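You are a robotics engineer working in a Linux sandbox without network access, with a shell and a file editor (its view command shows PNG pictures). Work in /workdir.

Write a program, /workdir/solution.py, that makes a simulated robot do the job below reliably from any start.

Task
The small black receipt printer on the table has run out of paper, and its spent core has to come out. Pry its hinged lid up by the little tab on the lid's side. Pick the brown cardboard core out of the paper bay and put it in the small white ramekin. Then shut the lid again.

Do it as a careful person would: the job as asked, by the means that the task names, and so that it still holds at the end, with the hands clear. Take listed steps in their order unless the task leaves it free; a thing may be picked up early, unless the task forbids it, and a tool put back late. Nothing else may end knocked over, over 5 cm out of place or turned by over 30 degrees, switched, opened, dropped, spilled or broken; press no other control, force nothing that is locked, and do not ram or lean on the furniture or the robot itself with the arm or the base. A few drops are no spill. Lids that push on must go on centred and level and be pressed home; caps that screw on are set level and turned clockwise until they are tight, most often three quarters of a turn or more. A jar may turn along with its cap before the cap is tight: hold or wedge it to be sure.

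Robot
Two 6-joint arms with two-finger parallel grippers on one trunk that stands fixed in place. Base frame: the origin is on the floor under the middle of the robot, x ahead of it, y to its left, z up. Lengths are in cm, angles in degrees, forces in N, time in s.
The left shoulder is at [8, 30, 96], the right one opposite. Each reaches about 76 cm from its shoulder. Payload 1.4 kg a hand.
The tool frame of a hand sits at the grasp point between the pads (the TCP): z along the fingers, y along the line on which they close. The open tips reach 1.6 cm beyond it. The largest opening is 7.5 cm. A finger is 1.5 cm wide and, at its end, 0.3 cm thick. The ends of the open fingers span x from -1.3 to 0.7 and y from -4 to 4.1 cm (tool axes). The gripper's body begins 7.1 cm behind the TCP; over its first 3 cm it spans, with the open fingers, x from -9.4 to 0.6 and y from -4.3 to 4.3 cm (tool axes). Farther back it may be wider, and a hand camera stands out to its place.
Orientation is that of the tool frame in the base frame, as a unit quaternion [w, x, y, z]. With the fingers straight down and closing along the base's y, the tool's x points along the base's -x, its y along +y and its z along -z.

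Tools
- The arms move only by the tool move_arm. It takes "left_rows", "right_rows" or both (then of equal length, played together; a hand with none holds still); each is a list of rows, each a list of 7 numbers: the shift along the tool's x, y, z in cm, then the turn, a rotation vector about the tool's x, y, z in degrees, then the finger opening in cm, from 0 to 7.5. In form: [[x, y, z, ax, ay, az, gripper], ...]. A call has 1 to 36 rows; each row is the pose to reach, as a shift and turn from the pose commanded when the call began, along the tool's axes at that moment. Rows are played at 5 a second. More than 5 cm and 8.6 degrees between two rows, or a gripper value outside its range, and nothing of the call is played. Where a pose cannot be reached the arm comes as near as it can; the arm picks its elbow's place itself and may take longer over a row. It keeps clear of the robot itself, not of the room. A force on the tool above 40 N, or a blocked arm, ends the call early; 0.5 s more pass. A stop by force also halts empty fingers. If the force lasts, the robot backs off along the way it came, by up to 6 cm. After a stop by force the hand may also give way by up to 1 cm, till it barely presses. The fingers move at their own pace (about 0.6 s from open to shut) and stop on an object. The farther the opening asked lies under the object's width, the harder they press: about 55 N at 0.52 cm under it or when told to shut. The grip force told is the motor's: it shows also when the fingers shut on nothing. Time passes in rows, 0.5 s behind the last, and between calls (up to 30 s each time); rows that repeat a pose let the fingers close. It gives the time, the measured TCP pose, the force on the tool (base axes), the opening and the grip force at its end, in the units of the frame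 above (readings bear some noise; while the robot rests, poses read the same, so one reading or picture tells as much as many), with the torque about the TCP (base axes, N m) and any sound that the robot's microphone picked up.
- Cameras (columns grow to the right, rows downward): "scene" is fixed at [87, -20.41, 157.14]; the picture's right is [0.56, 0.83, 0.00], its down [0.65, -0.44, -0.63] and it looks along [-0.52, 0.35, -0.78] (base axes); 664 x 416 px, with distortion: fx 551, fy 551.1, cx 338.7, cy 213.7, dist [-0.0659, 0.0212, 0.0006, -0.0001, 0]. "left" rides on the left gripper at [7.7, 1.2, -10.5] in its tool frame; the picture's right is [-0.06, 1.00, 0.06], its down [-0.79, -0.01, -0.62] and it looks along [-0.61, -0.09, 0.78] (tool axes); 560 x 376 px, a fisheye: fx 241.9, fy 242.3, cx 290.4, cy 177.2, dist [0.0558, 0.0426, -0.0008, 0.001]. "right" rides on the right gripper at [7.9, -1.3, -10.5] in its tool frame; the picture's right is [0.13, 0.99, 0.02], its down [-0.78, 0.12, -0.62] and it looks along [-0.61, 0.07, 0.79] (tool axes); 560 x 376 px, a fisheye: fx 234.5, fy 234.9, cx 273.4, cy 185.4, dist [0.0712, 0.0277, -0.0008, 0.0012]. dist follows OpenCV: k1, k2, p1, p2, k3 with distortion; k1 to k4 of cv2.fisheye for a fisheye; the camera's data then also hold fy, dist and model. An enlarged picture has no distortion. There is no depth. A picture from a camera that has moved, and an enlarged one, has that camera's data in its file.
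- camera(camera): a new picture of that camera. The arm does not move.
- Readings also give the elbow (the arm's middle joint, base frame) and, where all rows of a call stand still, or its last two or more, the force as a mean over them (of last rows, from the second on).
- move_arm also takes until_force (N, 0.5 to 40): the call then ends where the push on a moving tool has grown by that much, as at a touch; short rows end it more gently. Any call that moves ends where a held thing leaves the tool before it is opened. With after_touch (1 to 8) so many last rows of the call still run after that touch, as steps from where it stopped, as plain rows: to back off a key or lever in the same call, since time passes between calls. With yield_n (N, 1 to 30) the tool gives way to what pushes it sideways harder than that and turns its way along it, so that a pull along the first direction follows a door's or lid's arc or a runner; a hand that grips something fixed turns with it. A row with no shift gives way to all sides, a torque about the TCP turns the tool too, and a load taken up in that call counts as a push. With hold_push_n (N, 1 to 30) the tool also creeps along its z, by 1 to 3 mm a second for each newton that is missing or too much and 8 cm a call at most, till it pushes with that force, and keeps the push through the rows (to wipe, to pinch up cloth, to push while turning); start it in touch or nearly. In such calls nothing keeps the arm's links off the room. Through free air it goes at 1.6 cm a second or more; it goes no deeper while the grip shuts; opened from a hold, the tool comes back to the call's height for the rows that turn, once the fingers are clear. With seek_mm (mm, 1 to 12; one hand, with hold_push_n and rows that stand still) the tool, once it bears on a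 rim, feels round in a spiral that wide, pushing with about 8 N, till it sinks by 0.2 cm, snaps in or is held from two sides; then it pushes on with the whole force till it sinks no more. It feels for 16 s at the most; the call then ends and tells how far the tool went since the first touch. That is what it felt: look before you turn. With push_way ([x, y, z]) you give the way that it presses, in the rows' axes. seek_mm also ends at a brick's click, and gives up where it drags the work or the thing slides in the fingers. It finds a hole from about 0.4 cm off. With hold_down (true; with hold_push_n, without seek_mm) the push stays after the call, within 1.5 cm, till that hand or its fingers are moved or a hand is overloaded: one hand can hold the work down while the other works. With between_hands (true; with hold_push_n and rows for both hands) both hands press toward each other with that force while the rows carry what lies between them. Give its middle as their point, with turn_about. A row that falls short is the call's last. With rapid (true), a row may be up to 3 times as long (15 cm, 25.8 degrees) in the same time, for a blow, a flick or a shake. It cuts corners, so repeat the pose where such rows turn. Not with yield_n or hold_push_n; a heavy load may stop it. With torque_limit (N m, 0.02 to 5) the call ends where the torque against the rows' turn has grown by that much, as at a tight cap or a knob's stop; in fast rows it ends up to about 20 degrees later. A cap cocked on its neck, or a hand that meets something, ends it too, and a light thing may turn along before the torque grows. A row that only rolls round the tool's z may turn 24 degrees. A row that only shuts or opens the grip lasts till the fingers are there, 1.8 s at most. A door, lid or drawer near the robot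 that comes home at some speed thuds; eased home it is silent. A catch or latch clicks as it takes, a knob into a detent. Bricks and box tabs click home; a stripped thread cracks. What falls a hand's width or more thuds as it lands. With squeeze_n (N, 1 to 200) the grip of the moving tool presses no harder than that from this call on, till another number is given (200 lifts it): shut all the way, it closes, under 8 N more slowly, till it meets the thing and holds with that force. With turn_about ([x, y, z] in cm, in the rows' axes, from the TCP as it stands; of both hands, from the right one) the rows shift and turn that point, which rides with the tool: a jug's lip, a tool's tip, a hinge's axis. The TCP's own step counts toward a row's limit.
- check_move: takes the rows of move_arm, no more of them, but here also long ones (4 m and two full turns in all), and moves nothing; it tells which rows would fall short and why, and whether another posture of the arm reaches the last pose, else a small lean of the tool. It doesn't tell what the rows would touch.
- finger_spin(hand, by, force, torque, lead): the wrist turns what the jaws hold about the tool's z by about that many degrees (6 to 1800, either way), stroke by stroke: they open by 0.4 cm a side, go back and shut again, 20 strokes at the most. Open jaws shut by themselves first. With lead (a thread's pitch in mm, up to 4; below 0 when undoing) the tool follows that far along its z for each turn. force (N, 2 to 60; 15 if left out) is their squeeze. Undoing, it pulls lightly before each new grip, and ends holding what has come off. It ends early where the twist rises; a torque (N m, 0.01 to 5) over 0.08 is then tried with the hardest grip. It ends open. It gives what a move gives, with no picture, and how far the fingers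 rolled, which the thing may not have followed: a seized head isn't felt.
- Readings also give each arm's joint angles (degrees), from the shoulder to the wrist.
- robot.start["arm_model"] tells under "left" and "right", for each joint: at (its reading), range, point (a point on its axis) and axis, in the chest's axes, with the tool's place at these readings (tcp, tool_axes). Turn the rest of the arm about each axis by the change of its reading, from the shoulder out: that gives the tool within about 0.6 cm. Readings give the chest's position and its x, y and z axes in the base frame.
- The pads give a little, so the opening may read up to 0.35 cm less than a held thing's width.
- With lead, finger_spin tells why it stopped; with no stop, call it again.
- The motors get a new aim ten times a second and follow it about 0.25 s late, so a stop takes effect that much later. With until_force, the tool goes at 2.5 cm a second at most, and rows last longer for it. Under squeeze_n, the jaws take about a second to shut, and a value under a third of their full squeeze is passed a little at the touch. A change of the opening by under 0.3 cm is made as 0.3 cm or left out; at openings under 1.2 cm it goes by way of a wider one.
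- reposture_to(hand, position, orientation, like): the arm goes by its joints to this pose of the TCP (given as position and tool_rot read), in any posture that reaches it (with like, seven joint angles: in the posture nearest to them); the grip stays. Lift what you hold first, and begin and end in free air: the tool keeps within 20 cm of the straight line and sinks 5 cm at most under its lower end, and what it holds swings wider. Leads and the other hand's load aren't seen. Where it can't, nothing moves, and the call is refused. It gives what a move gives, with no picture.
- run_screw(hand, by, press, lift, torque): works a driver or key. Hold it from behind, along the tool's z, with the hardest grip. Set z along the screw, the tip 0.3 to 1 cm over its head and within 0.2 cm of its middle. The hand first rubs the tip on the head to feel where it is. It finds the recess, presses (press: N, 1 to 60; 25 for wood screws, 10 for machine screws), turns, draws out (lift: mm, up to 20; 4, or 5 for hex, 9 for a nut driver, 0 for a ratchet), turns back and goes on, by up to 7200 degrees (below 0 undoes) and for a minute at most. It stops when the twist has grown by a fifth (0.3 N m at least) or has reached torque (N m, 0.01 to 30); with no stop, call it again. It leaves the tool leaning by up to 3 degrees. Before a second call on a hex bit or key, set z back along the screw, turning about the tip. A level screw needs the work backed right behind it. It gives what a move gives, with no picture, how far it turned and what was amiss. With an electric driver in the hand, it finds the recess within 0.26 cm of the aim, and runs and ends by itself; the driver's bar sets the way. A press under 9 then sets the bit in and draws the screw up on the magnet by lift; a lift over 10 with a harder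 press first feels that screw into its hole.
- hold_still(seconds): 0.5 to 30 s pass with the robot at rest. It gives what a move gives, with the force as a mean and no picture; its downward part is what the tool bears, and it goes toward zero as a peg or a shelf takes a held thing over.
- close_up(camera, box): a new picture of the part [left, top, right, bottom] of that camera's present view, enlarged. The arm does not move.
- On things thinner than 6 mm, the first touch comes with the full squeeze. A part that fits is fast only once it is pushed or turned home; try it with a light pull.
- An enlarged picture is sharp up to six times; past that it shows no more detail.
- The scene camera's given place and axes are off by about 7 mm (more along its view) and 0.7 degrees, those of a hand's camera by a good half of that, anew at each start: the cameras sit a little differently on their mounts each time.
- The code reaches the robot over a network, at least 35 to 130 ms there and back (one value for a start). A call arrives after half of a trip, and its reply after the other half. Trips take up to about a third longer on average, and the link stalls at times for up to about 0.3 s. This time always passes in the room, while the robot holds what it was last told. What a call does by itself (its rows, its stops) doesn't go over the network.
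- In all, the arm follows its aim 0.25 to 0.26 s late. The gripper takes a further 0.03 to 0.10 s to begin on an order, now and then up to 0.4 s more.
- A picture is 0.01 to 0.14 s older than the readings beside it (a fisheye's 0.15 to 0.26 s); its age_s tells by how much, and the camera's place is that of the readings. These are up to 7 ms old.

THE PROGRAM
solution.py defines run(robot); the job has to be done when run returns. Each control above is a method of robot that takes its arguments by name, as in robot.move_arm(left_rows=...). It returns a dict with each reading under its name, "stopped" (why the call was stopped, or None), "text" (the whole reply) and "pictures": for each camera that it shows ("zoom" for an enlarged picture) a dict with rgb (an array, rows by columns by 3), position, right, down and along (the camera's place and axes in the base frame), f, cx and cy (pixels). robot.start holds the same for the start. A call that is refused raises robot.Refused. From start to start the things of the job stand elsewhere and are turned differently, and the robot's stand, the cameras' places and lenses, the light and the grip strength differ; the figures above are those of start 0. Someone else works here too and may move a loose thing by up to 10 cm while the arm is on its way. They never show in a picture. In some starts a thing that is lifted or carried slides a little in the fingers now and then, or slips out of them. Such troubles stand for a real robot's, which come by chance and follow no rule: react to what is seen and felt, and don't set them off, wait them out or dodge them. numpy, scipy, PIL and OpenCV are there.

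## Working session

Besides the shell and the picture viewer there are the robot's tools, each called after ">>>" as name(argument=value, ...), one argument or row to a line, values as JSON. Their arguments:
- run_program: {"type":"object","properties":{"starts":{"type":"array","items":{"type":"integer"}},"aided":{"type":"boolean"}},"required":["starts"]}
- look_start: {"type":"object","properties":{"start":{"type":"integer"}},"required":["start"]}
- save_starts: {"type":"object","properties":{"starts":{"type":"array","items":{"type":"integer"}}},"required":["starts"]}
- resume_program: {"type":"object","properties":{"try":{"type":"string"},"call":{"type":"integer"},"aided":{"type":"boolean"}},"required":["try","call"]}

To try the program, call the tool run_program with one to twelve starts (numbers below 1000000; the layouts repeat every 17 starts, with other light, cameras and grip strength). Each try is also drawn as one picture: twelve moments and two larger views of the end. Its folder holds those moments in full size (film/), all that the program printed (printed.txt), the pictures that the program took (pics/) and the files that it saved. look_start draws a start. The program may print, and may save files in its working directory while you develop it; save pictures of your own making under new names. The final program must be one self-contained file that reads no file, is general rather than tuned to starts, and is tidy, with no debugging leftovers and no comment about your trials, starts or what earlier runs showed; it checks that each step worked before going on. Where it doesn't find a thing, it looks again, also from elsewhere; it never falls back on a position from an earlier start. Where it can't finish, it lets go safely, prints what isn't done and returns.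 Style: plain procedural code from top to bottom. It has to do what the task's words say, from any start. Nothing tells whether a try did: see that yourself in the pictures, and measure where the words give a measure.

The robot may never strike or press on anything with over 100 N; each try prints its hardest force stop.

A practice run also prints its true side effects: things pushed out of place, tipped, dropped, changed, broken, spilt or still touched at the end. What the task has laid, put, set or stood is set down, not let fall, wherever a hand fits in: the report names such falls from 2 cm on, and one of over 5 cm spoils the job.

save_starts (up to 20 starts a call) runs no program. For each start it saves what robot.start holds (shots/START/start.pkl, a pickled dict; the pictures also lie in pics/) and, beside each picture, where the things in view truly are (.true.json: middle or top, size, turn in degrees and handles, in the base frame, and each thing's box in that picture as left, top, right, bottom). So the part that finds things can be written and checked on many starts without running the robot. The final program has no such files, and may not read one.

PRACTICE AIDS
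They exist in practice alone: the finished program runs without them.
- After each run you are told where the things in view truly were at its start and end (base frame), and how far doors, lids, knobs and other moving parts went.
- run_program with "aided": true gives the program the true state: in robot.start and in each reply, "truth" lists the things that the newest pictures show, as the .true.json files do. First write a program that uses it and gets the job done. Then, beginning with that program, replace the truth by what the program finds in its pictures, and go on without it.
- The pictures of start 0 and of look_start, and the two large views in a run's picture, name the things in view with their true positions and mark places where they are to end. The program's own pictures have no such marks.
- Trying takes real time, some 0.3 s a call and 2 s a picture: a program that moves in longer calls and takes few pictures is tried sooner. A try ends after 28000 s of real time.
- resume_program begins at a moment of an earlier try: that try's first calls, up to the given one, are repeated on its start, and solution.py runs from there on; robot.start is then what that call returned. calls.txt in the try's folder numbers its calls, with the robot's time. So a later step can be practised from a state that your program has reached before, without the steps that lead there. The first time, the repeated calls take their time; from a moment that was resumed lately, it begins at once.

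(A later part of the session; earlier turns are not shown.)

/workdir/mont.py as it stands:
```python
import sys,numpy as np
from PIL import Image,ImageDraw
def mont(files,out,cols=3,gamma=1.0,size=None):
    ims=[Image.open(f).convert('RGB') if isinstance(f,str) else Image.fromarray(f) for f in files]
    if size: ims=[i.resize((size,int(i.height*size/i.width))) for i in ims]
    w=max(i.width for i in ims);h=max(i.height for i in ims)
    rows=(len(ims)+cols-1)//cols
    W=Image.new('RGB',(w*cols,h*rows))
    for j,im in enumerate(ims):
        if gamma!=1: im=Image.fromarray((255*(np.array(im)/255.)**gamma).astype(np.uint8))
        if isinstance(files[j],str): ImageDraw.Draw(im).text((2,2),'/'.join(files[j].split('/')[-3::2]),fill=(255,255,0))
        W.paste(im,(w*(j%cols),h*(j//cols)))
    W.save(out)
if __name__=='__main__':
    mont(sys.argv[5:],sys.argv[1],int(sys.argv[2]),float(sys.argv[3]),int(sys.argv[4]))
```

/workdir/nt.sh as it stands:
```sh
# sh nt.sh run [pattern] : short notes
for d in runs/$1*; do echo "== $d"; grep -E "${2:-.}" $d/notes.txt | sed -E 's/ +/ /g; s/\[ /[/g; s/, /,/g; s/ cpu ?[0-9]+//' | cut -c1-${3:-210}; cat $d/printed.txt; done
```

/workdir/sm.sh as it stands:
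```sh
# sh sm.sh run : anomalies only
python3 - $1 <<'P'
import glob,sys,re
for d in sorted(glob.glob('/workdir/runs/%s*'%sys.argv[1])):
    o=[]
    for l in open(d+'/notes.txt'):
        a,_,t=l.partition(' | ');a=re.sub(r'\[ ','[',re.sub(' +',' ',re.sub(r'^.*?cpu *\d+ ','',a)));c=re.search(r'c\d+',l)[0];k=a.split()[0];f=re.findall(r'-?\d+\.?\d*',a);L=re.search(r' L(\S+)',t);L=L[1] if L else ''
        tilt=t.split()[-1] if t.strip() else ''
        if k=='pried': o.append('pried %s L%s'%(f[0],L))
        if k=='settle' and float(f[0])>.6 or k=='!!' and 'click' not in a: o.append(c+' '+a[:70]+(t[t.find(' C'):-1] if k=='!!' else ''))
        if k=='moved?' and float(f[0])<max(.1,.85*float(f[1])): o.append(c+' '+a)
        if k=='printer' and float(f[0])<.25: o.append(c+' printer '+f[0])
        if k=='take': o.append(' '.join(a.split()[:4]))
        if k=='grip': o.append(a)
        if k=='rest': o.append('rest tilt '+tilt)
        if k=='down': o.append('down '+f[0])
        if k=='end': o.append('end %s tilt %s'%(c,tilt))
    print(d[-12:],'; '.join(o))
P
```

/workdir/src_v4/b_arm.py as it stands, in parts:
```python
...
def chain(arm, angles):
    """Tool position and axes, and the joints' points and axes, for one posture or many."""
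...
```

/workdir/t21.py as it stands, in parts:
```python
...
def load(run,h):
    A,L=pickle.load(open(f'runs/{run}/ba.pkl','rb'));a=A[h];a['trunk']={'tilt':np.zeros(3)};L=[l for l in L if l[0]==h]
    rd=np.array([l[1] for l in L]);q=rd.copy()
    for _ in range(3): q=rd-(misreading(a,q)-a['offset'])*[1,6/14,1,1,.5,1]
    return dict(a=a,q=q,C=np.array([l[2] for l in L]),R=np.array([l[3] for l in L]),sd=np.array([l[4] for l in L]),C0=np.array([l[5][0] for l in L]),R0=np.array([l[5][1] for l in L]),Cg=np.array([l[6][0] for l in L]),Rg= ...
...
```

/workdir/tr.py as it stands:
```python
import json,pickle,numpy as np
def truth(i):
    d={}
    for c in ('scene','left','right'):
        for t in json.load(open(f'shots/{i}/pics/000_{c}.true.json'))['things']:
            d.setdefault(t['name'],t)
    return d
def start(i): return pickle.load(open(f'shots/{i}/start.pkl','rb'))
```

>>> run_program(
  starts=[201,202,203,204,205,206,207,208,209,210,211,212],
  aided=true,
)

```text
start 201: the program ran to its end; ended at 255 s after 129 calls; force stops 0; side effects: none; picture: runs/021_start201/film.png
truly, at the start (base frame, cm): receipt printer lid middle [60.1, -5.7, 86.2], turned to -0.0 degrees (shut 0.0, open 95.0); spent roll core middle [60.0, -5.7, 80.2], turned -179.0 degrees; ramekin middle [51.4, 10.2, 77.3], turned 145.0 degrees; napkin middle [37.5, 27.4, 75.3], its own corners [[43.1, 37.4, 75.3], [32.3, 37.3, 75.3], [32.2, 17.6, 75.3], [43.0, 17.6, 75.3]], 100% lying open; receipt printer feed button middle [47.7, -6.0, 82.2], slid to -0.0 (shut 0.0, open 0.2); receipt printer middle [57.0, -5.8, 81.1], turned -89.0 degrees; receipt printer plug middle [68.4, -20.5, 77.4], turned 179.0 degrees; receipt printer cord middle [65.8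, -14.6, 77.0]; fork middle [70.3, -19.5, 75.5], turned 1.0 degrees; napkin middle [71.5, -19.1, 75.3], its own corners [[65.9, -29.1, 75.3], [76.7, -29.0, 75.3], [76.8, -9.3, 75.3], [66.0, -9.3, 75.2]], 100% lying open
truly, at the end (base frame, cm): receipt printer lid middle [60.1, -5.7, 86.3], turned to -0.0 degrees (shut 0.0, open 95.0); spent roll core middle [51.8, 10.3, 79.6], turned 178.0 degrees; ramekin middle [51.4, 10.2, 77.3], turned 145.0 degrees; napkin middle [37.5, 27.4, 75.3], its own corners [[43.1, 37.4, 75.3], [32.3, 37.3, 75.3], [32.2, 17.6, 75.3], [43.0, 17.6, 75.3]], 100% lying open; receipt printer feed button middle [47.7, -6.0, 82.2], slid to -0.0 (shut 0.0, open 0.2); receipt printer middle [57.0, -5.8, 81.2], turned -89.0 degrees; receipt printer plug middle [68.4, -20.5, 77.4], turned 179.0 degrees
truly, parts that move: receipt printer lid turns from 0 (shut) to 95 (open) degrees: -0 at the start, -0 to 95 on the way, -0 at the end; receipt printer feed button slides from 0 (shut) to 2 (open) mm: -0 at the start, -0 to -0 on the way, -0 at the end
Done: the core is in the ramekin and the lid is shut.

start 202: the program ran to its end; ended at 252 s after 129 calls; force stops 0; side effects: none; picture: runs/021_start202/film.png
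truly, at the start (base frame, cm): receipt printer lid middle [57.6, -15.1, 85.5], turned to -0.0 degrees (shut 0.0, open 95.0); spent roll core middle [57.4, -15.1, 79.2], turned 174.0 degrees; ramekin middle [62.5, -1.0, 76.6], turned -103.0 degrees; napkin middle [39.0, 20.5, 74.6], its own corners [[45.8, 29.7, 74.6], [35.0, 30.9, 74.6], [32.5, 11.4, 74.6], [43.3, 10.1, 74.6]], 100% lying open; receipt printer feed button middle [45.2, -13.9, 81.5], slid to -0.0 (shut 0.0, open 0.2); receipt printer middle [54.4, -14.8, 80.4], turned -96.0 degrees; receipt printer cord middle [62.1, -24.6, 76.3]; receipt printer plug middle [64.0, -30.7, 76.7], turned 172.0 degrees; fork middle [66.0, -30.0, 74.8], turned -5.0 degrees; napkin middle [67.3, -29.7, 74.6], its own corners [[60.5, -39.0, 74.6], [71.2, -40.2, 74.6], [73.7, -20.6, 74.6], [62.9, -19.4, 74.5]], 100% lying open; table lantern middle [80.3, -12.2, 81.2], turned 175.0 degrees
truly, at the end (base frame, cm): receipt printer lid middle [57.5, -15.1, 85.5], turned to -0.0 degrees (shut 0.0, open 95.0); spent roll core middle [62.9, -1.2, 78.6], turned 120.0 degrees; ramekin middle [62.5, -1.0, 76.6], turned -103.0 degrees; receipt printer feed button middle [45.2, -13.9, 81.5], slid to -0.0 (shut 0.0, open 0.2); napkin middle [39.0, 20.5, 74.6], its own corners [[45.8, 29.7, 74.6], [35.0, 30.9, 74.6], [32.5, 11.4, 74.6], [43.3, 10.1, 74.6]], 100% lying open; receipt printer middle [54.4, -14.8, 80.4], turned -95.0 degrees; receipt printer plug middle [64.0, -30.7, 76.7], turned 172.0 degrees; receipt printer cord middle [62.1, -24.6, 76.3]; fork middle [66.0, -30.0, 74.8], turned -5.0 degrees; napkin middle [67.3, -29.7, 74.6], its own corners [[60.5, -39.0, 74.6], [71.2, -40.2, 74.6], [73.7, -20.6, 74.6],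 [62.9, -19.4, 74.5]], 100% lying open
truly, parts that move: receipt printer lid turns from 0 (shut) to 95 (open) degrees: -0 at the start, -0 to 95 on the way, -0 at the end; receipt printer feed button slides from 0 (shut) to 2 (open) mm: -0 at the start, -0 to -0 on the way, -0 at the end
Done: the core is in the ramekin and the lid is shut.

start 203: the program ran to its end; ended at 247 s after 128 calls; force stops 0; side effects: none; picture: runs/021_start203/film.png
truly, at the start (base frame, cm): receipt printer lid middle [57.5, -9.1, 85.1], turned to -0.0 degrees (shut 0.0, open 95.0); spent roll core middle [57.4, -9.1, 78.7], turned -179.0 degrees; ramekin middle [49.6, 5.6, 76.0], turned 60.0 degrees; napkin middle [35.2, 24.2, 74.1], its own corners [[41.0, 34.2, 74.1], [30.2, 34.2, 74.1], [29.8, 14.5, 74.1], [40.7, 14.4, 74.1]], 100% lying open; receipt printer feed button middle [45.1, -9.3, 81.0], slid to -0.0 (shut 0.0, open 0.2); receipt printer middle [54.4, -9.2, 80.0], turned -89.0 degrees; receipt printer plug middle [65.6, -23.9, 76.3], turned 179.0 degrees; receipt printer cord middle [63.1, -18.0, 75.8]; fork middle [67.6, -23.0, 74.3], turned 1.0 degrees; napkin middle [68.8, -22.6, 74.1], its own corners [[63.0, -32.5, 74.1], [73.8, -32.6, 74.1], [74.2, -12.8, 74.1], [63.4, -12.8, 74.1]], 100% lying open
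truly, at the end (base frame, cm): receipt printer lid middle [57.5, -9.1, 85.1], turned to -0.0 degrees (shut 0.0, open 95.0); spent roll core middle [49.9, 5.5, 78.1], turned 144.0 degrees; ramekin middle [49.6, 5.6, 76.0], turned 60.0 degrees; napkin middle [35.2, 24.2, 74.1], its own corners [[41.0, 34.2, 74.1], [30.2, 34.2, 74.1], [29.8, 14.5, 74.1], [40.7, 14.4, 74.1]], 100% lying open; receipt printer feed button middle [45.1, -9.3, 81.0], slid to -0.0 (shut 0.0, open 0.2); receipt printer middle [54.4, -9.2, 80.0], turned -89.0 degrees; receipt printer plug middle [65.6, -23.9, 76.3], turned 179.0 degrees; receipt printer cord middle [63.1, -18.0, 75.8]
truly, parts that move: receipt printer lid turns from 0 (shut) to 95 (open) degrees: -0 at the start, -0 to 93.8 on the way, -0 at the end; receipt printer feed button slides from 0 (shut) to 2 (open) mm: -0 at the start, -0 to -0 on the way, -0 at the end
Done: the core is in the ramekin and the lid is shut.

start 204: the program ran to its end; ended at 260 s after 136 calls; force stops 0; side effects: none; picture: runs/021_start204/film.png
truly, at the start (base frame, cm): receipt printer lid middle [63.5, 0.2, 85.7], turned to -0.0 degrees (shut 0.0, open 95.0); ramekin middle [42.4, 5.0, 76.9], turned 175.0 degrees; napkin middle [25.1, 12.1, 74.7], its own corners [[23.4, 23.4, 74.7], [14.9, 16.6, 74.7], [27.1, 1.1, 74.7], [35.5, 7.9, 74.7]], 100% lying open; receipt printer feed button middle [54.0, -7.7, 81.6], slid to -0.0 (shut 0.0, open 0.2); napkin middle [67.3, 42.7, 74.7], its own corners [[65.5, 54.0, 74.7], [57.1, 47.2, 74.7], [69.3, 31.7, 74.7], [77.7, 38.5, 74.7]], 100% lying open; receipt printer middle [61.1, -1.8, 80.6], turned -50.0 degrees; fork middle [68.4, 44.0, 74.9], turned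 -138.0 degrees; table lantern middle [77.4, 18.4, 81.3], turned -140.0 degrees
truly, at the end (base frame, cm): receipt printer lid middle [64.7, -2.0, 85.6], turned to -0.0 degrees (shut 0.0, open 95.0); spent roll core middle [42.4, 4.8, 79.2], turned 145.0 degrees; ramekin middle [42.4, 5.0, 76.9], turned 175.0 degrees; napkin middle [25.1, 12.1, 74.7], its own corners [[23.4, 23.4, 74.7], [14.9, 16.6, 74.7], [27.1, 1.1, 74.7], [35.5, 7.9, 74.7]], 100% lying open; receipt printer feed button middle [54.2, -8.5, 81.6], slid to -0.0 (shut 0.0, open 0.2)
truly, parts that move: receipt printer lid turns from 0 (shut) to 95 (open) degrees: -0 at the start, -0 to 91.5 on the way, -0 at the end; receipt printer feed button slides from 0 (shut) to 2 (open) mm: -0 at the start, -0 to -0 on the way, -0 at the end
Done: the core is in the ramekin and the lid is shut.

start 205: the program ran to its end; ended at 265 s after 134 calls; force stops 0; side effects: none; picture: runs/021_start205/film.png
truly, at the start (base frame, cm): receipt printer lid middle [57.3, -12.1, 85.3], turned to -0.0 degrees (shut 0.0, open 95.0); spent roll core middle [57.1, -12.1, 79.0], turned 177.0 degrees; ramekin middle [63.1, 1.8, 76.5], turned 20.0 degrees; napkin middle [37.2, 22.6, 74.3], its own corners [[43.6, 32.2, 74.3], [32.8, 32.9, 74.3], [31.2, 13.3, 74.3], [42.0, 12.5, 74.3]], 100% lying open; receipt printer feed button middle [44.9, -11.5, 81.3], slid to -0.0 (shut 0.0, open 0.2); receipt printer middle [54.1, -12.0, 80.2], turned -93.0 degrees; receipt printer cord middle [62.2, -21.4, 76.0]; receipt printer plug middle [64.3, -27.4, 76.5], turned 175.0 degrees; fork middle [66.4, -26.6, 74.6], turned -3.0 degrees; napkin middle [67.6, -26.3, 74.3], its own corners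 [[61.2, -35.8, 74.3], [72.0, -36.6, 74.3], [73.6, -16.9, 74.3], [62.8, -16.1, 74.3]], 100% lying open
truly, at the end (base frame, cm): receipt printer lid middle [57.3, -12.1, 85.3], turned to -0.0 degrees (shut 0.0, open 95.0); spent roll core middle [63.5, 1.9, 78.5], turned 110.0 degrees; ramekin middle [63.1, 1.8, 76.5], turned 20.0 degrees; napkin middle [37.2, 22.6, 74.3], its own corners [[43.6, 32.2, 74.3], [32.8, 32.9, 74.3], [31.2, 13.3, 74.3], [42.0, 12.5, 74.3]], 100% lying open; receipt printer feed button middle [44.9, -11.5, 81.3], slid to -0.0 (shut 0.0, open 0.2); receipt printer middle [54.1, -12.0, 80.2], turned -93.0 degrees; receipt printer plug middle [64.3, -27.4, 76.5], turned 175.0 degrees; receipt printer cord middle [62.2, -21.4, 76.1]; fork middle [66.4, -26.6, 74.6], turned -3.0 degrees
truly, parts that move: receipt printer lid turns from 0 (shut) to 95 (open) degrees: -0 at the start, -0 to 93.5 on the way, -0 at the end; receipt printer feed button slides from 0 (shut) to 2 (open) mm: -0 at the start, -0 to -0 on the way, -0 at the end
Done: the core is in the ramekin and the lid is shut.

start 206: the program ran to its end; ended at 255 s after 134 calls; force stops 0; side effects: none; picture: runs/021_start206/film.png
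truly, at the start (base frame, cm): receipt printer lid middle [61.2, -15.8, 86.2], turned to -0.0 degrees (shut 0.0, open 95.0); spent roll core middle [61.0, -15.8, 79.9], turned 177.0 degrees; ramekin middle [53.6, 7.2, 77.1], turned 140.0 degrees; napkin middle [41.0, 18.9, 75.2], its own corners [[47.3, 28.4, 75.2], [36.5, 29.2, 75.2], [35.0, 9.5, 75.2], [45.8, 8.8, 75.2]], 100% lying open; receipt printer feed button middle [48.8, -15.2, 82.1], slid to -0.0 (shut 0.0, open 0.2); receipt printer middle [58.0, -15.7, 81.1], turned -93.0 degrees; receipt printer cord middle [66.1, -25.0, 76.9]; receipt printer plug middle [68.3, -31.1, 77.4], turned 175.0 degrees; fork middle [70.3, -30.2, 75.4], turned -3.0 degrees; napkin middle [71.5, -29.9, 75.2], its own corners [[65.2, -39.5, 75.2], [76.0, -40.2, 75.2], [77.5, -20.6, 75.2], [66.7, -19.8, 75.2]], 100% lying open
truly, at the end (base frame, cm): receipt printer lid middle [61.0, -15.8, 86.1], turned to -0.0 degrees (shut 0.0, open 95.0); spent roll core middle [54.2, 7.4, 79.3], turned 163.0 degrees; ramekin middle [53.6, 7.2, 77.1], turned 140.0 degrees; receipt printer feed button middle [48.6, -15.2, 82.1], slid to -0.0 (shut 0.0, open 0.2); napkin middle [41.0, 18.9, 75.2], its own corners [[47.3, 28.4, 75.2], [36.5, 29.2, 75.2], [35.0, 9.5, 75.2], [45.8, 8.8, 75.2]], 100% lying open; receipt printer middle [57.9, -15.7, 81.0], turned -93.0 degrees; receipt printer cord middle [66.1, -25.0, 76.8]; receipt printer plug middle [68.3, -31.1, 77.4], turned 176.0 degrees
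truly, parts that move: receipt printer lid turns from 0 (shut) to 95 (open) degrees: -0 at the start, -0 to 94.4 on the way, -0 at the end; receipt printer feed button slides from 0 (shut) to 2 (open) mm: -0 at the start, -0 to -0 on the way, -0 at the end
Done: the core is in the ramekin and the lid is shut.

start 207: the program ran to its end; ended at 261 s after 139 calls; force stops 0; side effects: none; picture: runs/021_start207/film.png
truly, at the start (base frame, cm): receipt printer lid middle [59.0, -14.0, 85.1], turned to -0.0 degrees (shut 0.0, open 95.0); ramekin middle [60.3, 8.8, 76.3], turned -178.0 degrees; receipt printer plug middle [54.9, -30.4, 76.3], turned 136.0 degrees; receipt printer cord middle [57.0, -24.3, 75.8]; fork middle [57.0, -31.0, 74.4], turned -42.0 degrees; napkin middle [58.1, -31.5, 74.1], its own corners [[47.1, -34.9, 74.1], [55.1, -42.3, 74.1], [68.7, -28.0, 74.1], [60.8, -20.6, 74.1]], 100% lying open; receipt printer middle [56.6, -11.9, 80.0], turned -132.0 degrees; receipt printer feed button middle [49.7, -5.7, 81.1], slid to -0.0 (shut 0.0, open 0.2); napkin middle [65.1, 25.6, 74.1], its own corners [[76.1, 29.1, 74.1], [68.2, 36.4, 74.1], [54.5, 22.1, 74.1], [62.5, 14.8, 74.1]], 100% lying open; table lantern middle [79.0, -25.2, 80.8], turned 138.0 degrees
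truly, at the end (base frame, cm): receipt printer lid middle [59.0, -14.0, 85.1], turned to -0.0 degrees (shut 0.0, open 95.0); spent roll core middle [60.4, 8.5, 78.8], turned 140.0 degrees; ramekin middle [60.3, 8.8, 76.3], turned -178.0 degrees; receipt printer plug middle [54.9, -30.4, 76.3], turned 136.0 degrees; receipt printer cord middle [57.0, -24.3, 75.8]; fork middle [57.0, -31.0, 74.4], turned -42.0 degrees; napkin middle [58.1, -31.5, 74.1], its own corners [[47.1, -34.9, 74.1], [55.1, -42.3, 74.1], [68.7, -28.0, 74.1], [60.8, -20.6, 74.1]], 100% lying open; receipt printer feed button middle [49.7, -5.7, 81.1], slid to -0.0 (shut 0.0, open 0.2); receipt printer middle [56.6, -11.9, 80.0], turned -132.0 degrees; napkin middle [65.1, 25.6, 74.1], its own corners [[76.1, 29.1, 74.1], [68.2, 36.4, 74.1], [54.5, 22.1, 74.1], [62.5, 14.8, 74.1]], 100% lying open
truly, parts that move: receipt printer lid turns from 0 (shut) to 95 (open) degrees: -0 at the start, -0 to 89.8 on the way, -0 at the end; receipt printer feed button slides from 0 (shut) to 2 (open) mm: -0 at the start, -0 to -0 on the way, -0 at the end
Done: the core is in the ramekin and the lid is shut.

start 208: the program ran to its end; ended at 248 s after 130 calls; force stops 0; side effects: none; picture: runs/021_start208/film.png
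truly, at the start (base frame, cm): receipt printer lid middle [63.5, -12.3, 85.1], turned to -0.0 degrees (shut 0.0, open 95.0); ramekin middle [49.2, -0.7, 76.1], turned 41.0 degrees; napkin middle [40.6, 20.6, 74.1], its own corners [[46.2, 30.6, 74.1], [35.3, 30.5, 74.1], [35.4, 10.7, 74.1], [46.2, 10.9, 74.1]], 100% lying open; receipt printer feed button middle [51.1, -12.8, 81.0], slid to -0.0 (shut 0.0, open 0.2); receipt printer middle [60.3, -12.5, 80.0], turned -88.0 degrees; receipt printer cord middle [69.2, -21.2, 75.8]; receipt printer plug middle [71.8, -27.0, 76.3], turned 180.0 degrees; fork middle [73.8, -26.0, 74.4], turned 2.0 degrees; napkin middle [75.0, -25.6, 74.1], its own corners [[69.4, -35.7, 74.1], [80.2, -35.5, 74.1], [80.2, -15.8, 74.1], [69.4, -15.9, 74.1]], 100% lying open
truly, at the end (base frame, cm): receipt printer lid middle [63.5, -12.3, 85.1], turned to -0.0 degrees (shut 0.0, open 95.0); spent roll core middle [49.2, -0.8, 78.4], turned 166.0 degrees; ramekin middle [49.2, -0.7, 76.1], turned 41.0 degrees; napkin middle [40.6, 20.6, 74.1], its own corners [[46.2, 30.6, 74.1], [35.3, 30.5, 74.1], [35.4, 10.7, 74.1], [46.2, 10.9, 74.1]], 100% lying open; receipt printer feed button middle [51.1, -12.8, 81.0], slid to -0.0 (shut 0.0, open 0.2); receipt printer middle [60.3, -12.5, 80.0], turned -88.0 degrees
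truly, parts that move: receipt printer lid turns from 0 (shut) to 95 (open) degrees: -0 at the start, -0 to 94.9 on the way, -0 at the end; receipt printer feed button slides from 0 (shut) to 2 (open) mm: -0 at the start, -0 to -0 on the way, -0 at the end
Done: the core is in the ramekin and the lid is shut.

start 209: the program ran to its end; ended at 262 s after 134 calls; force stops 0; side effects: none; picture: runs/021_start209/film.png
truly, at the start (base frame, cm): receipt printer lid middle [62.7, -1.0, 85.8], turned to -0.0 degrees (shut 0.0, open 95.0); spent roll core middle [62.5, -1.0, 79.5], turned -176.0 degrees; ramekin middle [62.3, 15.2, 77.0], turned 64.0 degrees; napkin middle [38.2, 30.8, 74.9], its own corners [[43.3, 41.1, 74.9], [32.5, 40.4, 74.9], [33.5, 20.7, 74.9], [44.3, 21.4, 74.9]], 100% lying open; receipt printer feed button middle [50.3, -2.0, 81.8], slid to -0.0 (shut 0.0, open 0.2); receipt printer middle [59.5, -1.3, 80.7], turned -86.0 degrees; receipt printer plug middle [71.7, -15.3, 77.0], turned -178.0 degrees; receipt printer cord middle [68.8, -9.5, 76.6]; fork middle [73.6, -14.2, 75.1], turned 5.0 degrees; napkin middle [74.8, -13.7, 74.9], its own corners [[69.7, -24.0, 74.9], [80.5, -23.4, 74.9], [79.5, -3.6, 74.9], [68.7, -4.3, 74.8]], 100% lying open
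truly, at the end (base frame, cm): receipt printer lid middle [62.6, -1.0, 85.8], turned to -0.0 degrees (shut 0.0, open 95.0); spent roll core middle [62.1, 15.6, 79.0], turned 170.0 degrees; ramekin middle [62.3, 15.2, 77.0], turned 64.0 degrees; napkin middle [38.2, 30.8, 74.9], its own corners [[43.3, 41.1, 74.9], [32.5, 40.4, 74.9], [33.5, 20.7, 74.9], [44.3, 21.4, 74.9]], 100% lying open; receipt printer feed button middle [50.3, -2.0, 81.8], slid to -0.0 (shut 0.0, open 0.2); receipt printer middle [59.5, -1.3, 80.7], turned -86.0 degrees
truly, parts that move: receipt printer lid turns from 0 (shut) to 95 (open) degrees: -0 at the start, -0 to 95 on the way, -0 at the end; receipt printer feed button slides from 0 (shut) to 2 (open) mm: -0 at the start, -0 to -0 on the way, -0 at the end
Done: the core is in the ramekin and the lid is shut.

start 210: the program ran to its end; ended at 258 s after 135 calls; force stops 0; side effects: none; picture: runs/021_start210/film.png
truly, at the start (base frame, cm): receipt printer lid middle [60.4, -13.1, 86.2], turned to -0.0 degrees (shut 0.0, open 95.0); spent roll core middle [60.2, -13.1, 80.4], turned 176.0 degrees; ramekin middle [57.5, -0.4, 77.2], turned -11.0 degrees; napkin middle [40.9, 21.9, 75.2], its own corners [[47.4, 31.4, 75.2], [36.6, 32.3, 75.2], [34.7, 12.7, 75.2], [45.5, 11.7, 75.2]], 100% lying open; receipt printer feed button middle [48.0, -12.3, 82.1], slid to -0.0 (shut 0.0, open 0.2); receipt printer middle [57.2, -12.9, 81.1], turned -94.0 degrees; receipt printer cord middle [65.2, -22.5, 76.9]; receipt printer plug middle [67.2, -28.6, 77.4], turned 174.0 degrees; fork middle [69.2, -27.8, 75.4], turned -4.0 degrees; napkin middle [70.4, -27.5, 75.2], its own corners [[63.9, -36.9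, 75.2], [74.7, -37.9, 75.2], [76.6, -18.2, 75.2], [65.8, -17.3, 75.2]], 100% lying open
truly, at the end (base frame, cm): receipt printer lid middle [60.4, -13.1, 86.2], turned to -0.0 degrees (shut 0.0, open 95.0); spent roll core middle [58.0, -0.5, 79.8], turned 154.0 degrees; ramekin middle [57.5, -0.4, 77.2], turned -11.0 degrees; napkin middle [40.9, 21.9, 75.2], its own corners [[47.4, 31.4, 75.2], [36.6, 32.3, 75.2], [34.7, 12.7, 75.2], [45.5, 11.7, 75.2]], 100% lying open; receipt printer feed button middle [48.0, -12.3, 82.1], slid to -0.0 (shut 0.0, open 0.2); receipt printer middle [57.2, -12.9, 81.1], turned -94.0 degrees; receipt printer plug middle [67.2, -28.6, 77.4], turned 174.0 degrees; receipt printer cord middle [65.2, -22.5, 76.9]
truly, parts that move: receipt printer lid turns from 0 (shut) to 95 (open) degrees: -0 at the start, -0 to 92.6 on the way, -0 at the end; receipt printer feed button slides from 0 (shut) to 2 (open) mm: -0 at the start, -0 to -0 on the way, -0 at the end
Done: the core is in the ramekin and the lid is shut.

start 211: the program ran to its end; ended at 306 s after 157 calls; force stops 0; side effects: none; picture: runs/021_start211/film.png
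truly, at the start (base frame, cm): receipt printer lid middle [58.8, -8.5, 85.4], turned to -0.0 degrees (shut 0.0, open 95.0); ramekin middle [64.4, 10.1, 76.3], turned 62.0 degrees; receipt printer plug middle [55.2, -25.1, 76.6], turned 138.0 degrees; fork middle [57.4, -25.6, 74.7], turned -40.0 degrees; napkin middle [58.5, -26.1, 74.4], its own corners [[47.6, -29.8, 74.4], [55.8, -37.0, 74.4], [69.0, -22.3, 74.4], [60.8, -15.1, 74.4]], 100% lying open; receipt printer cord middle [57.2, -18.9, 76.1]; napkin middle [63.7, 31.3, 74.4], its own corners [[74.6, 35.0, 74.4], [66.4, 42.1, 74.4], [53.3, 27.4, 74.4], [61.4, 20.3, 74.4]], 100% lying open; receipt printer middle [56.4, -6.5, 80.3], turned -130.0 degrees; receipt printer feed button middle [49.3, -0.6, 81.3], slid to -0.0 (shut 0.0, open 0.2); table lantern middle [79.1, -19.1, 81.1], turned 140.0 degrees; leather chair middle [32.4, -40.5, 50.1], turned -40.0 degrees
truly, at the end (base frame, cm): receipt printer lid middle [58.8, -8.5, 85.4], turned to -0.0 degrees (shut 0.0, open 95.0); spent roll core middle [64.0, 10.3, 78.7], turned 156.0 degrees; ramekin middle [64.4, 10.1, 76.3], turned 62.0 degrees; receipt printer plug middle [55.2, -25.1, 76.6], turned 138.0 degrees; fork middle [57.4, -25.6, 74.7], turned -40.0 degrees; receipt printer cord middle [57.2, -18.9, 76.1]; napkin middle [58.5, -26.1, 74.4], its own corners [[47.6, -29.8, 74.4], [55.8, -37.0, 74.4], [69.0, -22.3, 74.4], [60.8, -15.1, 74.4]], 100% lying open; napkin middle [63.7, 31.3, 74.4], its own corners [[74.6, 35.0, 74.4], [66.4, 42.1, 74.4], [53.3, 27.4, 74.4], [61.4, 20.3, 74.4]], 100% lying open; receipt printer feed button middle [49.3, -0.6, 81.3], slid to -0.0 (shut 0.0, open 0.2); receipt printer middle [56.4, -6.5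, 80.3], turned -130.0 degrees
truly, parts that move: receipt printer lid turns from 0 (shut) to 95 (open) degrees: -0 at the start, -0 to 91.1 on the way, -0 at the end; receipt printer feed button slides from 0 (shut) to 2 (open) mm: -0 at the start, -0 to -0 on the way, -0 at the end
Done: the core is in the ramekin and the lid is shut.

start 212: the program ran to its end; ended at 243 s after 124 calls; force stops 0; side effects: none; picture: runs/021_start212/film.png
truly, at the start (base frame, cm): receipt printer lid middle [59.3, -5.0, 86.3], turned to -0.0 degrees (shut 0.0, open 95.0); spent roll core middle [59.1, -5.1, 80.2], turned 174.0 degrees; ramekin middle [59.1, 10.6, 77.2], turned -44.0 degrees; napkin middle [40.7, 30.5, 75.3], its own corners [[47.5, 39.8, 75.3], [36.8, 41.0, 75.3], [34.3, 21.4, 75.3], [45.1, 20.2, 75.3]], 100% lying open; receipt printer feed button middle [46.9, -3.9, 82.2], slid to -0.0 (shut 0.0, open 0.2); receipt printer plug middle [65.7, -20.7, 77.5], turned 172.0 degrees; receipt printer middle [56.1, -4.8, 81.2], turned -96.0 degrees; receipt printer cord middle [63.8, -14.5, 77.0]; fork middle [67.7, -19.9, 75.5], turned -6.0 degrees; napkin middle [69.0, -19.7, 75.3], its own corners [[62.1, -28.9, 75.3], [72.9, -30.2, 75.3], [75.4, -10.6, 75.3], [64.6, -9.3, 75.3]], 100% lying open
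truly, at the end (base frame, cm): receipt printer lid middle [59.3, -5.0, 86.3], turned to -0.0 degrees (shut 0.0, open 95.0); spent roll core middle [59.0, 11.0, 79.7], turned 168.0 degrees; ramekin middle [59.1, 10.6, 77.2], turned -44.0 degrees; napkin middle [40.7, 30.5, 75.3], its own corners [[47.5, 39.8, 75.3], [36.8, 41.0, 75.3], [34.3, 21.4, 75.3], [45.1, 20.2, 75.3]], 100% lying open; receipt printer feed button middle [46.9, -3.9, 82.2], slid to -0.0 (shut 0.0, open 0.2); receipt printer middle [56.1, -4.8, 81.2], turned -96.0 degrees; receipt printer plug middle [65.7, -20.7, 77.5], turned 172.0 degrees; receipt printer cord middle [63.8, -14.5, 77.0]
truly, parts that move: receipt printer lid turns from 0 (shut) to 95 (open) degrees: -0 at the start, -0 to 93.7 on the way, -0 at the end; receipt printer feed button slides from 0 (shut) to 2 (open) mm: -0 at the start, -0 to -0 on the way, -0 at the end
Done: the core is in the ramekin and the lid is shut.
```

```bash
cd /workdir; sh sm.sh 021
```

```text
021_start201 pried 14 L53.2; take right 35 1.80; grip 2.27 7.30; rest tilt 1; down 4; down 16.00; end c129 tilt 0
021_start202 pried 12 L52.9; take right 40 1.80; grip 2.11 8.20; rest tilt 0; down 4; down 14.00; end c129 tilt 0
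021_start203 pried 12 L20.5; take right 35 1.80; c92 settle right 0.68 [0.52 0.04 0.35]; grip 1.98 5.00; rest tilt 1; down 4; down 14.00; end c128 tilt 0
021_start204 pried 20 L62.0; take left 45 1.80; c101 settle left 0.75 [0.35 -0.05 0.51]; grip 1.99 7.20; rest tilt 1; c121 printer 0.19; down 4; down 20.00; end c136 tilt 0
021_start205 c53 !! stopped in row 2 (left hand): the arm was blocked; the commanded po C[57.1, -12.2, 79.0] 0; pried 16 L55.1; take right 45 1.80; grip 2.26 6.60; rest tilt 0; down 4; down 18.00; end c134 tilt 0
021_start206 pried 16 L52.8; take right 35 1.80; grip 1.99 7.70; rest tilt 0; down 4; down 18.00; end c134 tilt 0
021_start207 pried 16 L42.9; take right 45 2.80; grip 2.07 7.30; rest tilt 1; c124 printer 0.11; down 4; down 18.00; end c139 tilt 0
021_start208 pried 14 L52.3; take right 35 1.80; grip 1.98 10.50; rest tilt 1; down 4; down 16.00; end c130 tilt 0
021_start209 pried 16 L53.8; take left 40 1.80; c96 settle left 0.78 [0.34 -0.29 0.6 ]; grip 1.98 11.30; rest tilt 3; c119 printer 0.17; down 4; down 18.00; end c134 tilt 0
021_start210 pried 10 L40.4; take right 35 2.80; c94 settle right 0.85 [0.65 0.02 0.49]; grip 2.07 7.50; c110 settle right 0.75 [0.41 0.16 0.61]; rest tilt 5; down 4; down 12.00; end c135 tilt 0
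021_start211 pried 14 L40.7; take left 45 1.80; grip 2.02 7.00; rest tilt 1; c129 printer 0.16; down 4; down 16.00; down 4; end c157 tilt 0
021_start212 pried 12 L47.4; take left 40 1.80; c85 settle left 0.73 [-0.02 -0.03 -0.46]; grip 2.02 6.10; rest tilt 0; down 4; down 14.00; end c124 tilt 0
```

```bash
cd /workdir; export OMP_NUM_THREADS=1 OPENBLAS_NUM_THREADS=1; cat > t36.py <<'E'
from dev import *
for d in ('021_start210','021_start209','021_start203','021_start212'):
    w,L=pickle.load(open(f'runs/{d}/log.pkl','rb'));print(d)
    for a,b,t in w['ST']:
        if b-a<5: continue
        for n,c,h,cmd,rd,g,core in w['DR'][a:b]:
            print('  ',n,h[0],'cmd-t',cmd-t,'read-t',rd-t,(chain(w[h],rd)[0]-chain(w[h],t)[0]),core and core['centre'])
        print()
E
python3 t36.py | sed -E 's/ +/ /g' | head -70; sh nt.sh 021_start204 'pry|pried' 120 | tail -6;  sh nt.sh 021_start211 'shut|down|click|printer' 220 | tail -10 | sed 's/R\[.*//'
```

```text
021_start210
 83 r cmd-t [ 0.08 0.55 -0.4 -0.3 -0.21 -0.15] read-t [-0.14 0.03 -0.17 0.23 0.16 -0.19] [ 0.04 -0.18 0.03] [60.2, -13.1, 80.3]
 84 r cmd-t [ 0.17 -0.14 0.34 -0.48 -0.31 0.2 ] read-t [-0.04 -0.07 -0.17 0.13 0.16 -0.09] [ 0.05 -0.08 0.14] [60.2, -13.1, 80.3]
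 85 r cmd-t [ 0.07 0.33 0.45 -0.5 -0.4 0.19] read-t [-0.04 -0.07 0.93 -0.87 0.06 0.11] [-0.01 -0.05 -0.36] [60.2, -13.1, 80.3]
 86 r cmd-t [ 0.03 0.33 -0.3 0.19 -0.24 -0.18] read-t [-0.04 0.03 -0.27 0.03 0.06 -0.19] [ 0.12 -0.04 0.12] [60.2, -13.1, 80.3]
 87 r cmd-t [ 0.03 -0.15 0.34 -0.09 -0.16 0.2 ] read-t [-0.04 -0.07 -0.27 0.03 -0.04 -0.09] [ 0.11 -0.01 0.22] [60.2, -13.1, 80.3]

 90 r cmd-t [ 0.08 0.55 0.4 -0.3 0.12 0.23] read-t [-0.14 -0.89 0.19 -0.66 0.07 0.02] [ 0.38 -0.07 0.83] [60.2, -13.1, 80.3]
 91 r cmd-t [ 0.17 1.11 -0.35 0.22 -0.17 -0.05] read-t [-0.14 -0.39 -0.41 -0.36 0.07 -0.08] [ 0.46 -0.06 0.66] [60.2, -13.1, 80.3]
 92 r cmd-t [ 0.25 1.42 0.32 0.49 -0.17 0.15] read-t [-0.14 0.11 -0.61 -0.96 -0.13 -0.08] [0.66 0.04 0.4 ] [60.2, -13.1, 80.4]
 93 r cmd-t [ 0.33 -0.43 0.8 1.04 0.23 0.15] read-t [-0.04 -0.39 0.19 -1.76 0.07 0.12] [0.67 0.1 0.52] [60.2, -13.1, 80.4]
 94 r cmd-t [ 0.14 0.47 -0.35 0.24 -0.16 -0.19] read-t [-0.14 -0.19 -0.21 -1.26 -0.03 0.02] [0.65 0.01 0.49] [60.2, -13.1, 80.4]

 98 r cmd-t [ 0.06 0.55 -0.4 -0.3 0.27 0.23] read-t [ 0. -0.32 0.15 -0.05 -0.17 -0.2 ] [-0.02 0.03 0.23] [57.3, -0.9, 85.0]
 99 r cmd-t [-0. 0.81 -0.47 0.12 0.38 0.38] read-t [-0.2 0.08 -0.25 0.25 0.03 -0. ] [ 0.1 -0.18 0.03] [57.3, -0.9, 84.8]
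 100 r cmd-t [ 0.15 -0.33 0.34 -0.25 -0.08 0.01] read-t [ 0. -0.02 0.35 -0.15 0.03 -0. ] [-0.07 -0.05 -0.17] [57.2, -1.0, 84.6]
 101 r cmd-t [-0. 0.13 -0.33 0.24 -0.08 0.01] read-t [ 0. -0.02 0.35 -0.15 0.03 -0. ] [-0.07 -0.05 -0.17] [57.2, -1.0, 84.6]
 102 r cmd-t [-0. 0.13 -0.61 0.32 -0.08 0.01] read-t [ 0. 0.08 0.05 0.05 0.03 -0. ] [-0.04 -0.03 -0.12] [57.2, -1.0, 84.7]

 106 r cmd-t [ 0.02 0.55 0.4 -0.3 0.01 0.05] read-t [-0.06 -0.83 0.32 -0.1 -0. -0.06] [ 0.09 -0.02 0.65] [58.0, -0.5, 79.8]
 107 r cmd-t [ 0.04 1.17 -0.34 0.2 0.02 0.12] read-t [-0.06 -0.53 -0.18 0.2 -0. -0.06] [0.14 0.01 0.61] [58.1, -0.5, 79.8]
 108 r cmd-t [ 0.04 1.47 0.34 -0.26 0.02 0.12] read-t [-0.16 -0.53 0.12 -0.8 -0.1 -0.06] [0.39 0.06 0.61] [58.2, -0.4, 79.9]
 109 r cmd-t [ 0.16 1.47 -0.32 0.38 0.21 0.12] read-t [ 0.04 -0.33 -0.38 -0.4 -0. -0.06] [0.33 0.23 0.64] [58.2, -0.4, 79.9]
 110 r cmd-t [-0.03 1.67 0.32 0.69 0.02 0.12] read-t [-0.06 -0.33 -0.28 -0.6 -0. -0.06] [0.41 0.16 0.62] [58.2, -0.4, 79.9]

021_start209
 85 l cmd-t [-0. 0.55 -0.4 -0.3 -0.07 0.06] read-t [ 0.01 0.48 -1.28 0.56 0.06 -0.07] [ 0.14 -0.07 0.22] [62.5, -1.1, 79.5]
 86 l cmd-t [-0. -0.46 0.62 -0.76 -0.18 0.14] read-t [ 0.01 0.58 -1.18 0.36 -0.24 -0.07] [ 0.13 -0.16 0.08] [62.5, -1.1, 79.5]
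 87 l cmd-t [-0. -0.93 0.82 -1.06 0.24 0.14] read-t [ 0.01 0.08 0.82 -0.84 0.06 0.03] [ 0.04 -0.01 -0.43] [62.5, -1.1, 79.5]
 88 l cmd-t [-0. -0.68 -0.24 0.12 -0.18 -0.07] read-t [ 0.01 -0.02 0.92 -0.74 0.06 0.03] [-0.01 0.02 -0.41] [62.5, -1.1, 79.5]
 89 l cmd-t [-0. 0.08 -0.98 0.7 -0.18 -0.07] read-t [ 0.01 -0.12 -0.78 0.66 -0.04 0.03] [-0. -0.03 0.5 ] [62.5, -1.1, 79.5]

 92 l cmd-t [-0.03 0.55 0.4 -0.3 -0.03 -0.01] read-t [ 0. -0.93 0.53 -0.61 0.02 0.11] [ 0.17 -0.12 0.79] [62.5, -1.1, 79.5]
 93 l cmd-t [-0. 1.07 -0.3 0.17 -0.1 -0.18] read-t [ 0.1 -0.23 -0.37 -0.41 0.12 0.11] [ 0.25 -0.26 0.59] [62.5, -1.1, 79.5]
 94 l cmd-t [-0.06 1.21 0.32 0.47 -0.25 -0.21] read-t [ 0. -0.23 -0.37 -0.51 -0.28 0.01] [ 0.29 -0.28 0.6 ] [62.5, -1.1, 79.5]
 95 l cmd-t [-0. 1.35 0.61 0.86 0.23 -0.02] read-t [ 0. -0.63 0.53 -1.51 -0.38 0.01] [ 0.34 -0.35 0.66] [62.5, -1.1, 79.5]
 96 l cmd-t [-0. 1.37 -0.3 0.49 0.52 -0.02] read-t [ 0. -0.33 -0.17 -0.81 -0.18 0.21] [ 0.34 -0.29 0.65] [62.5, -1.1, 79.5]

021_start203
 39 l cmd-t [ 0.1 0.55 -0.4 0.3 0.3 0.25] read-t [-0.08 -0.2 0.13 -0.19 -0.09 -0.01] [0.01 0.06 0.17] [57.4, -9.1, 78.7]
 40 l cmd-t [ 0.1 0.68 -0.43 0.43 0.27 0.03] read-t [-0.08 -0.2 0.13 -0.19 -0.09 -0.01] [0.01 0.06 0.17] [57.4, -9.1, 78.7]
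 41 l cmd-t [ 0.1 0.8 -0.46 0.56 0.25 0.03] read-t [-0.08 -0.2 0.13 -0.29 -0.09 -0.01] [0.01 0.06 0.2 ] [57.4, -9.1, 78.7]
 42 l cmd-t [ 0.1 0.91 -0.48 0.79 0.24 0.03] read-t [-0.08 -0.2 0.03 0.01 -0.19 -0.01] [-0. 0.05 0.18] [57.4, -9.1, 78.7]
 43 l cmd-t [ 0.1 1.02 -0.15 -0.02 0.37 0.03] read-t [-0.08 -0.1 0.03 0.01 -0.19 -0.01] [-0.01 0.05 0.08] [57.4, -9.1, 78.7]

 88 r cmd-t [ 0.08 0.55 0.4 -0.3 0.13 0.19] read-t [-0.07 -0.82 0.05 -0.7 -0.14 -0.1 ] [0.44 0.1 0.85] [57.4, -9.1, 78.7]
 89 r cmd-t [ 0.08 1.18 -0.19 0.25 0.23 0.2 ] read-t [-0.17 -0.42 0.05 -1. -0.14 -0.1 ] [0.5 0.02 0.52] [57.4, -9.1, 78.7]
 90 r cmd-t [ 0.21 1.51 -0.19 1. 0.3 0.21] read-t [-0.07 -0.02 -0.35 -0.8 -0.14 -0.1 ] [0.5 0.12 0.35] [57.4, -9.1, 78.7]
 91 r cmd-t [0.16 0.24 0.33 1.2 0.35 0.22] read-t [-0.07 -0.12 -0.25 -1. -0.14 -0.1 ] [0.54 0.13 0.42] [57.4, -9.1, 78.7]
 92 r cmd-t [0.13 0.42 0.51 1. 0.41 0.23] read-t [-0.07 -0.12 -0.25 -0.9 0.26 0.4 ] [0.52 0.04 0.37] [57.4, -9.1, 78.7]

021_start212
 81 l cmd-t [-0.03 0.55 -0.4 -0.3 0.19 0.01] read-t [-0.02 -0.04 -0.39 0.59 -0.12 -0.01] [-0.08 0.05 0.16] [59.1, -5.1, 80.2]
 82 l cmd-t [ 0.02 0.22 0.32 -0.78 0.24 0.03] read-t [-0.02 -0.04 -0.39 0.29 -0.12 -0.01] [ 0.01 -0.02 0.23] [59.1, -5.1, 80.2]
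 83 l cmd-t [ 0.02 0.2 0.63 -1.01 0.27 0.03] read-t [-0.02 -0.04 -0.29 -0.21 -0.12 -0.01] [ 0.13 -0.11 0.27] [59.1, -5.1, 80.2]
 84 l cmd-t [0.02 0.19 0.86 0.24 0.31 0.03] read-t [0.08 0.26 0.41 0.59 0.18 0.19] [-0.31 0.18 -0.64] [59.1, -5.1, 80.2]
 85 l cmd-t [-0.05 -0.49 -0.32 -0.23 -0.24 -0.2 ] read-t [-0.02 0.26 0.41 -0.41 -0.22 -0.01] [-0.01 -0.04 -0.46] [59.1, -5.1, 80.2]

 85.8 c56 v18 pry 14 [-6.09 -0.35 11.07] | P[61.1,-1.8,80.6] -50.0 L0.1 R[42.4,5.0,76.9] CNone None
 87.0 c57 v18 pry 16 [-6.04 -0.36 11.15] | P[61.1,-1.8,80.6] -50.0 L0.2 R[42.4,5.0,76.9] CNone None
 88.0 c58 v18 pry 18 [-5.97 -0.33 11.31] | P[61.1,-1.8,80.6] -50.0 L0.2 R[42.4,5.0,76.9] CNone None
 89.0 c59 v18 pry 20 [-1.88 1.04 36.3 ] | P[62.1,-3.7,80.5] -59.0 L62.0 R[42.4,5.0,76.9] CNone None
 89.0 c59 v18 pried 20 26 26.09 0.70 | P[62.1,-3.7,80.5] -59.0 L62.0 R[42.4,5.0,76.9] CNone None
Done: the core is in the ramekin and the lid is shut.
243.3 c129 v34 printer 0.16 [56.56 -6.62 74.47 -130.56 86.77] | P[56.4,-6.5,80.3] -130.0 L91.1 
243.3 c129 v34 shut right [12.95 46.79 54.91 34.41 89.66 0.09] [25.71 40.73 78.17 27.81 96.73 10.67] [6.73 5.08 4.27 3.68 3.27 2.99 3.1 3.3 ] | P[56.4,-6.5,80.3] -130.0 L91.1 
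256.1 c134 v35 down 4 [-2.14 -1.41 12.15] | P[56.4,-6.5,80.3] -130.0 L1.9 
257.9 c135 v35 !! None ['heard: click'] | P[56.4,-6.5,80.3] -130.0 L-0.0 
257.9 c135 v35 down 16.00 [-2.54 -1.45 11.53] | P[56.4,-6.5,80.3] -130.0 L-0.0 
277.7 c144 v37 printer 0.29 [56.42 -6.45 74.47 -133.01 6.13] | P[56.4,-6.5,80.3] -130.0 L-0.0 
277.7 c144 v37 shut right [23.41 44.85 62.35 43.83 89.37 -0.09] [24.52 44.63 69.64 36.76 89.91 0.89] [4.98 4.25 3.77] | P[56.4,-6.5,80.3] -130.0 L-0.0 
287.0 c148 v38 down 4 [-2.36 -1.46 11.82] | P[56.4,-6.5,80.3] -130.0 L-0.0 
305.6 c157 v40 printer 0.30 [56.43 -6.73 74.47 -130.81 -2.33] | P[56.4,-6.5,80.3] -130.0 L-0.0 
Done: the core is in the ramekin and the lid is shut.
```

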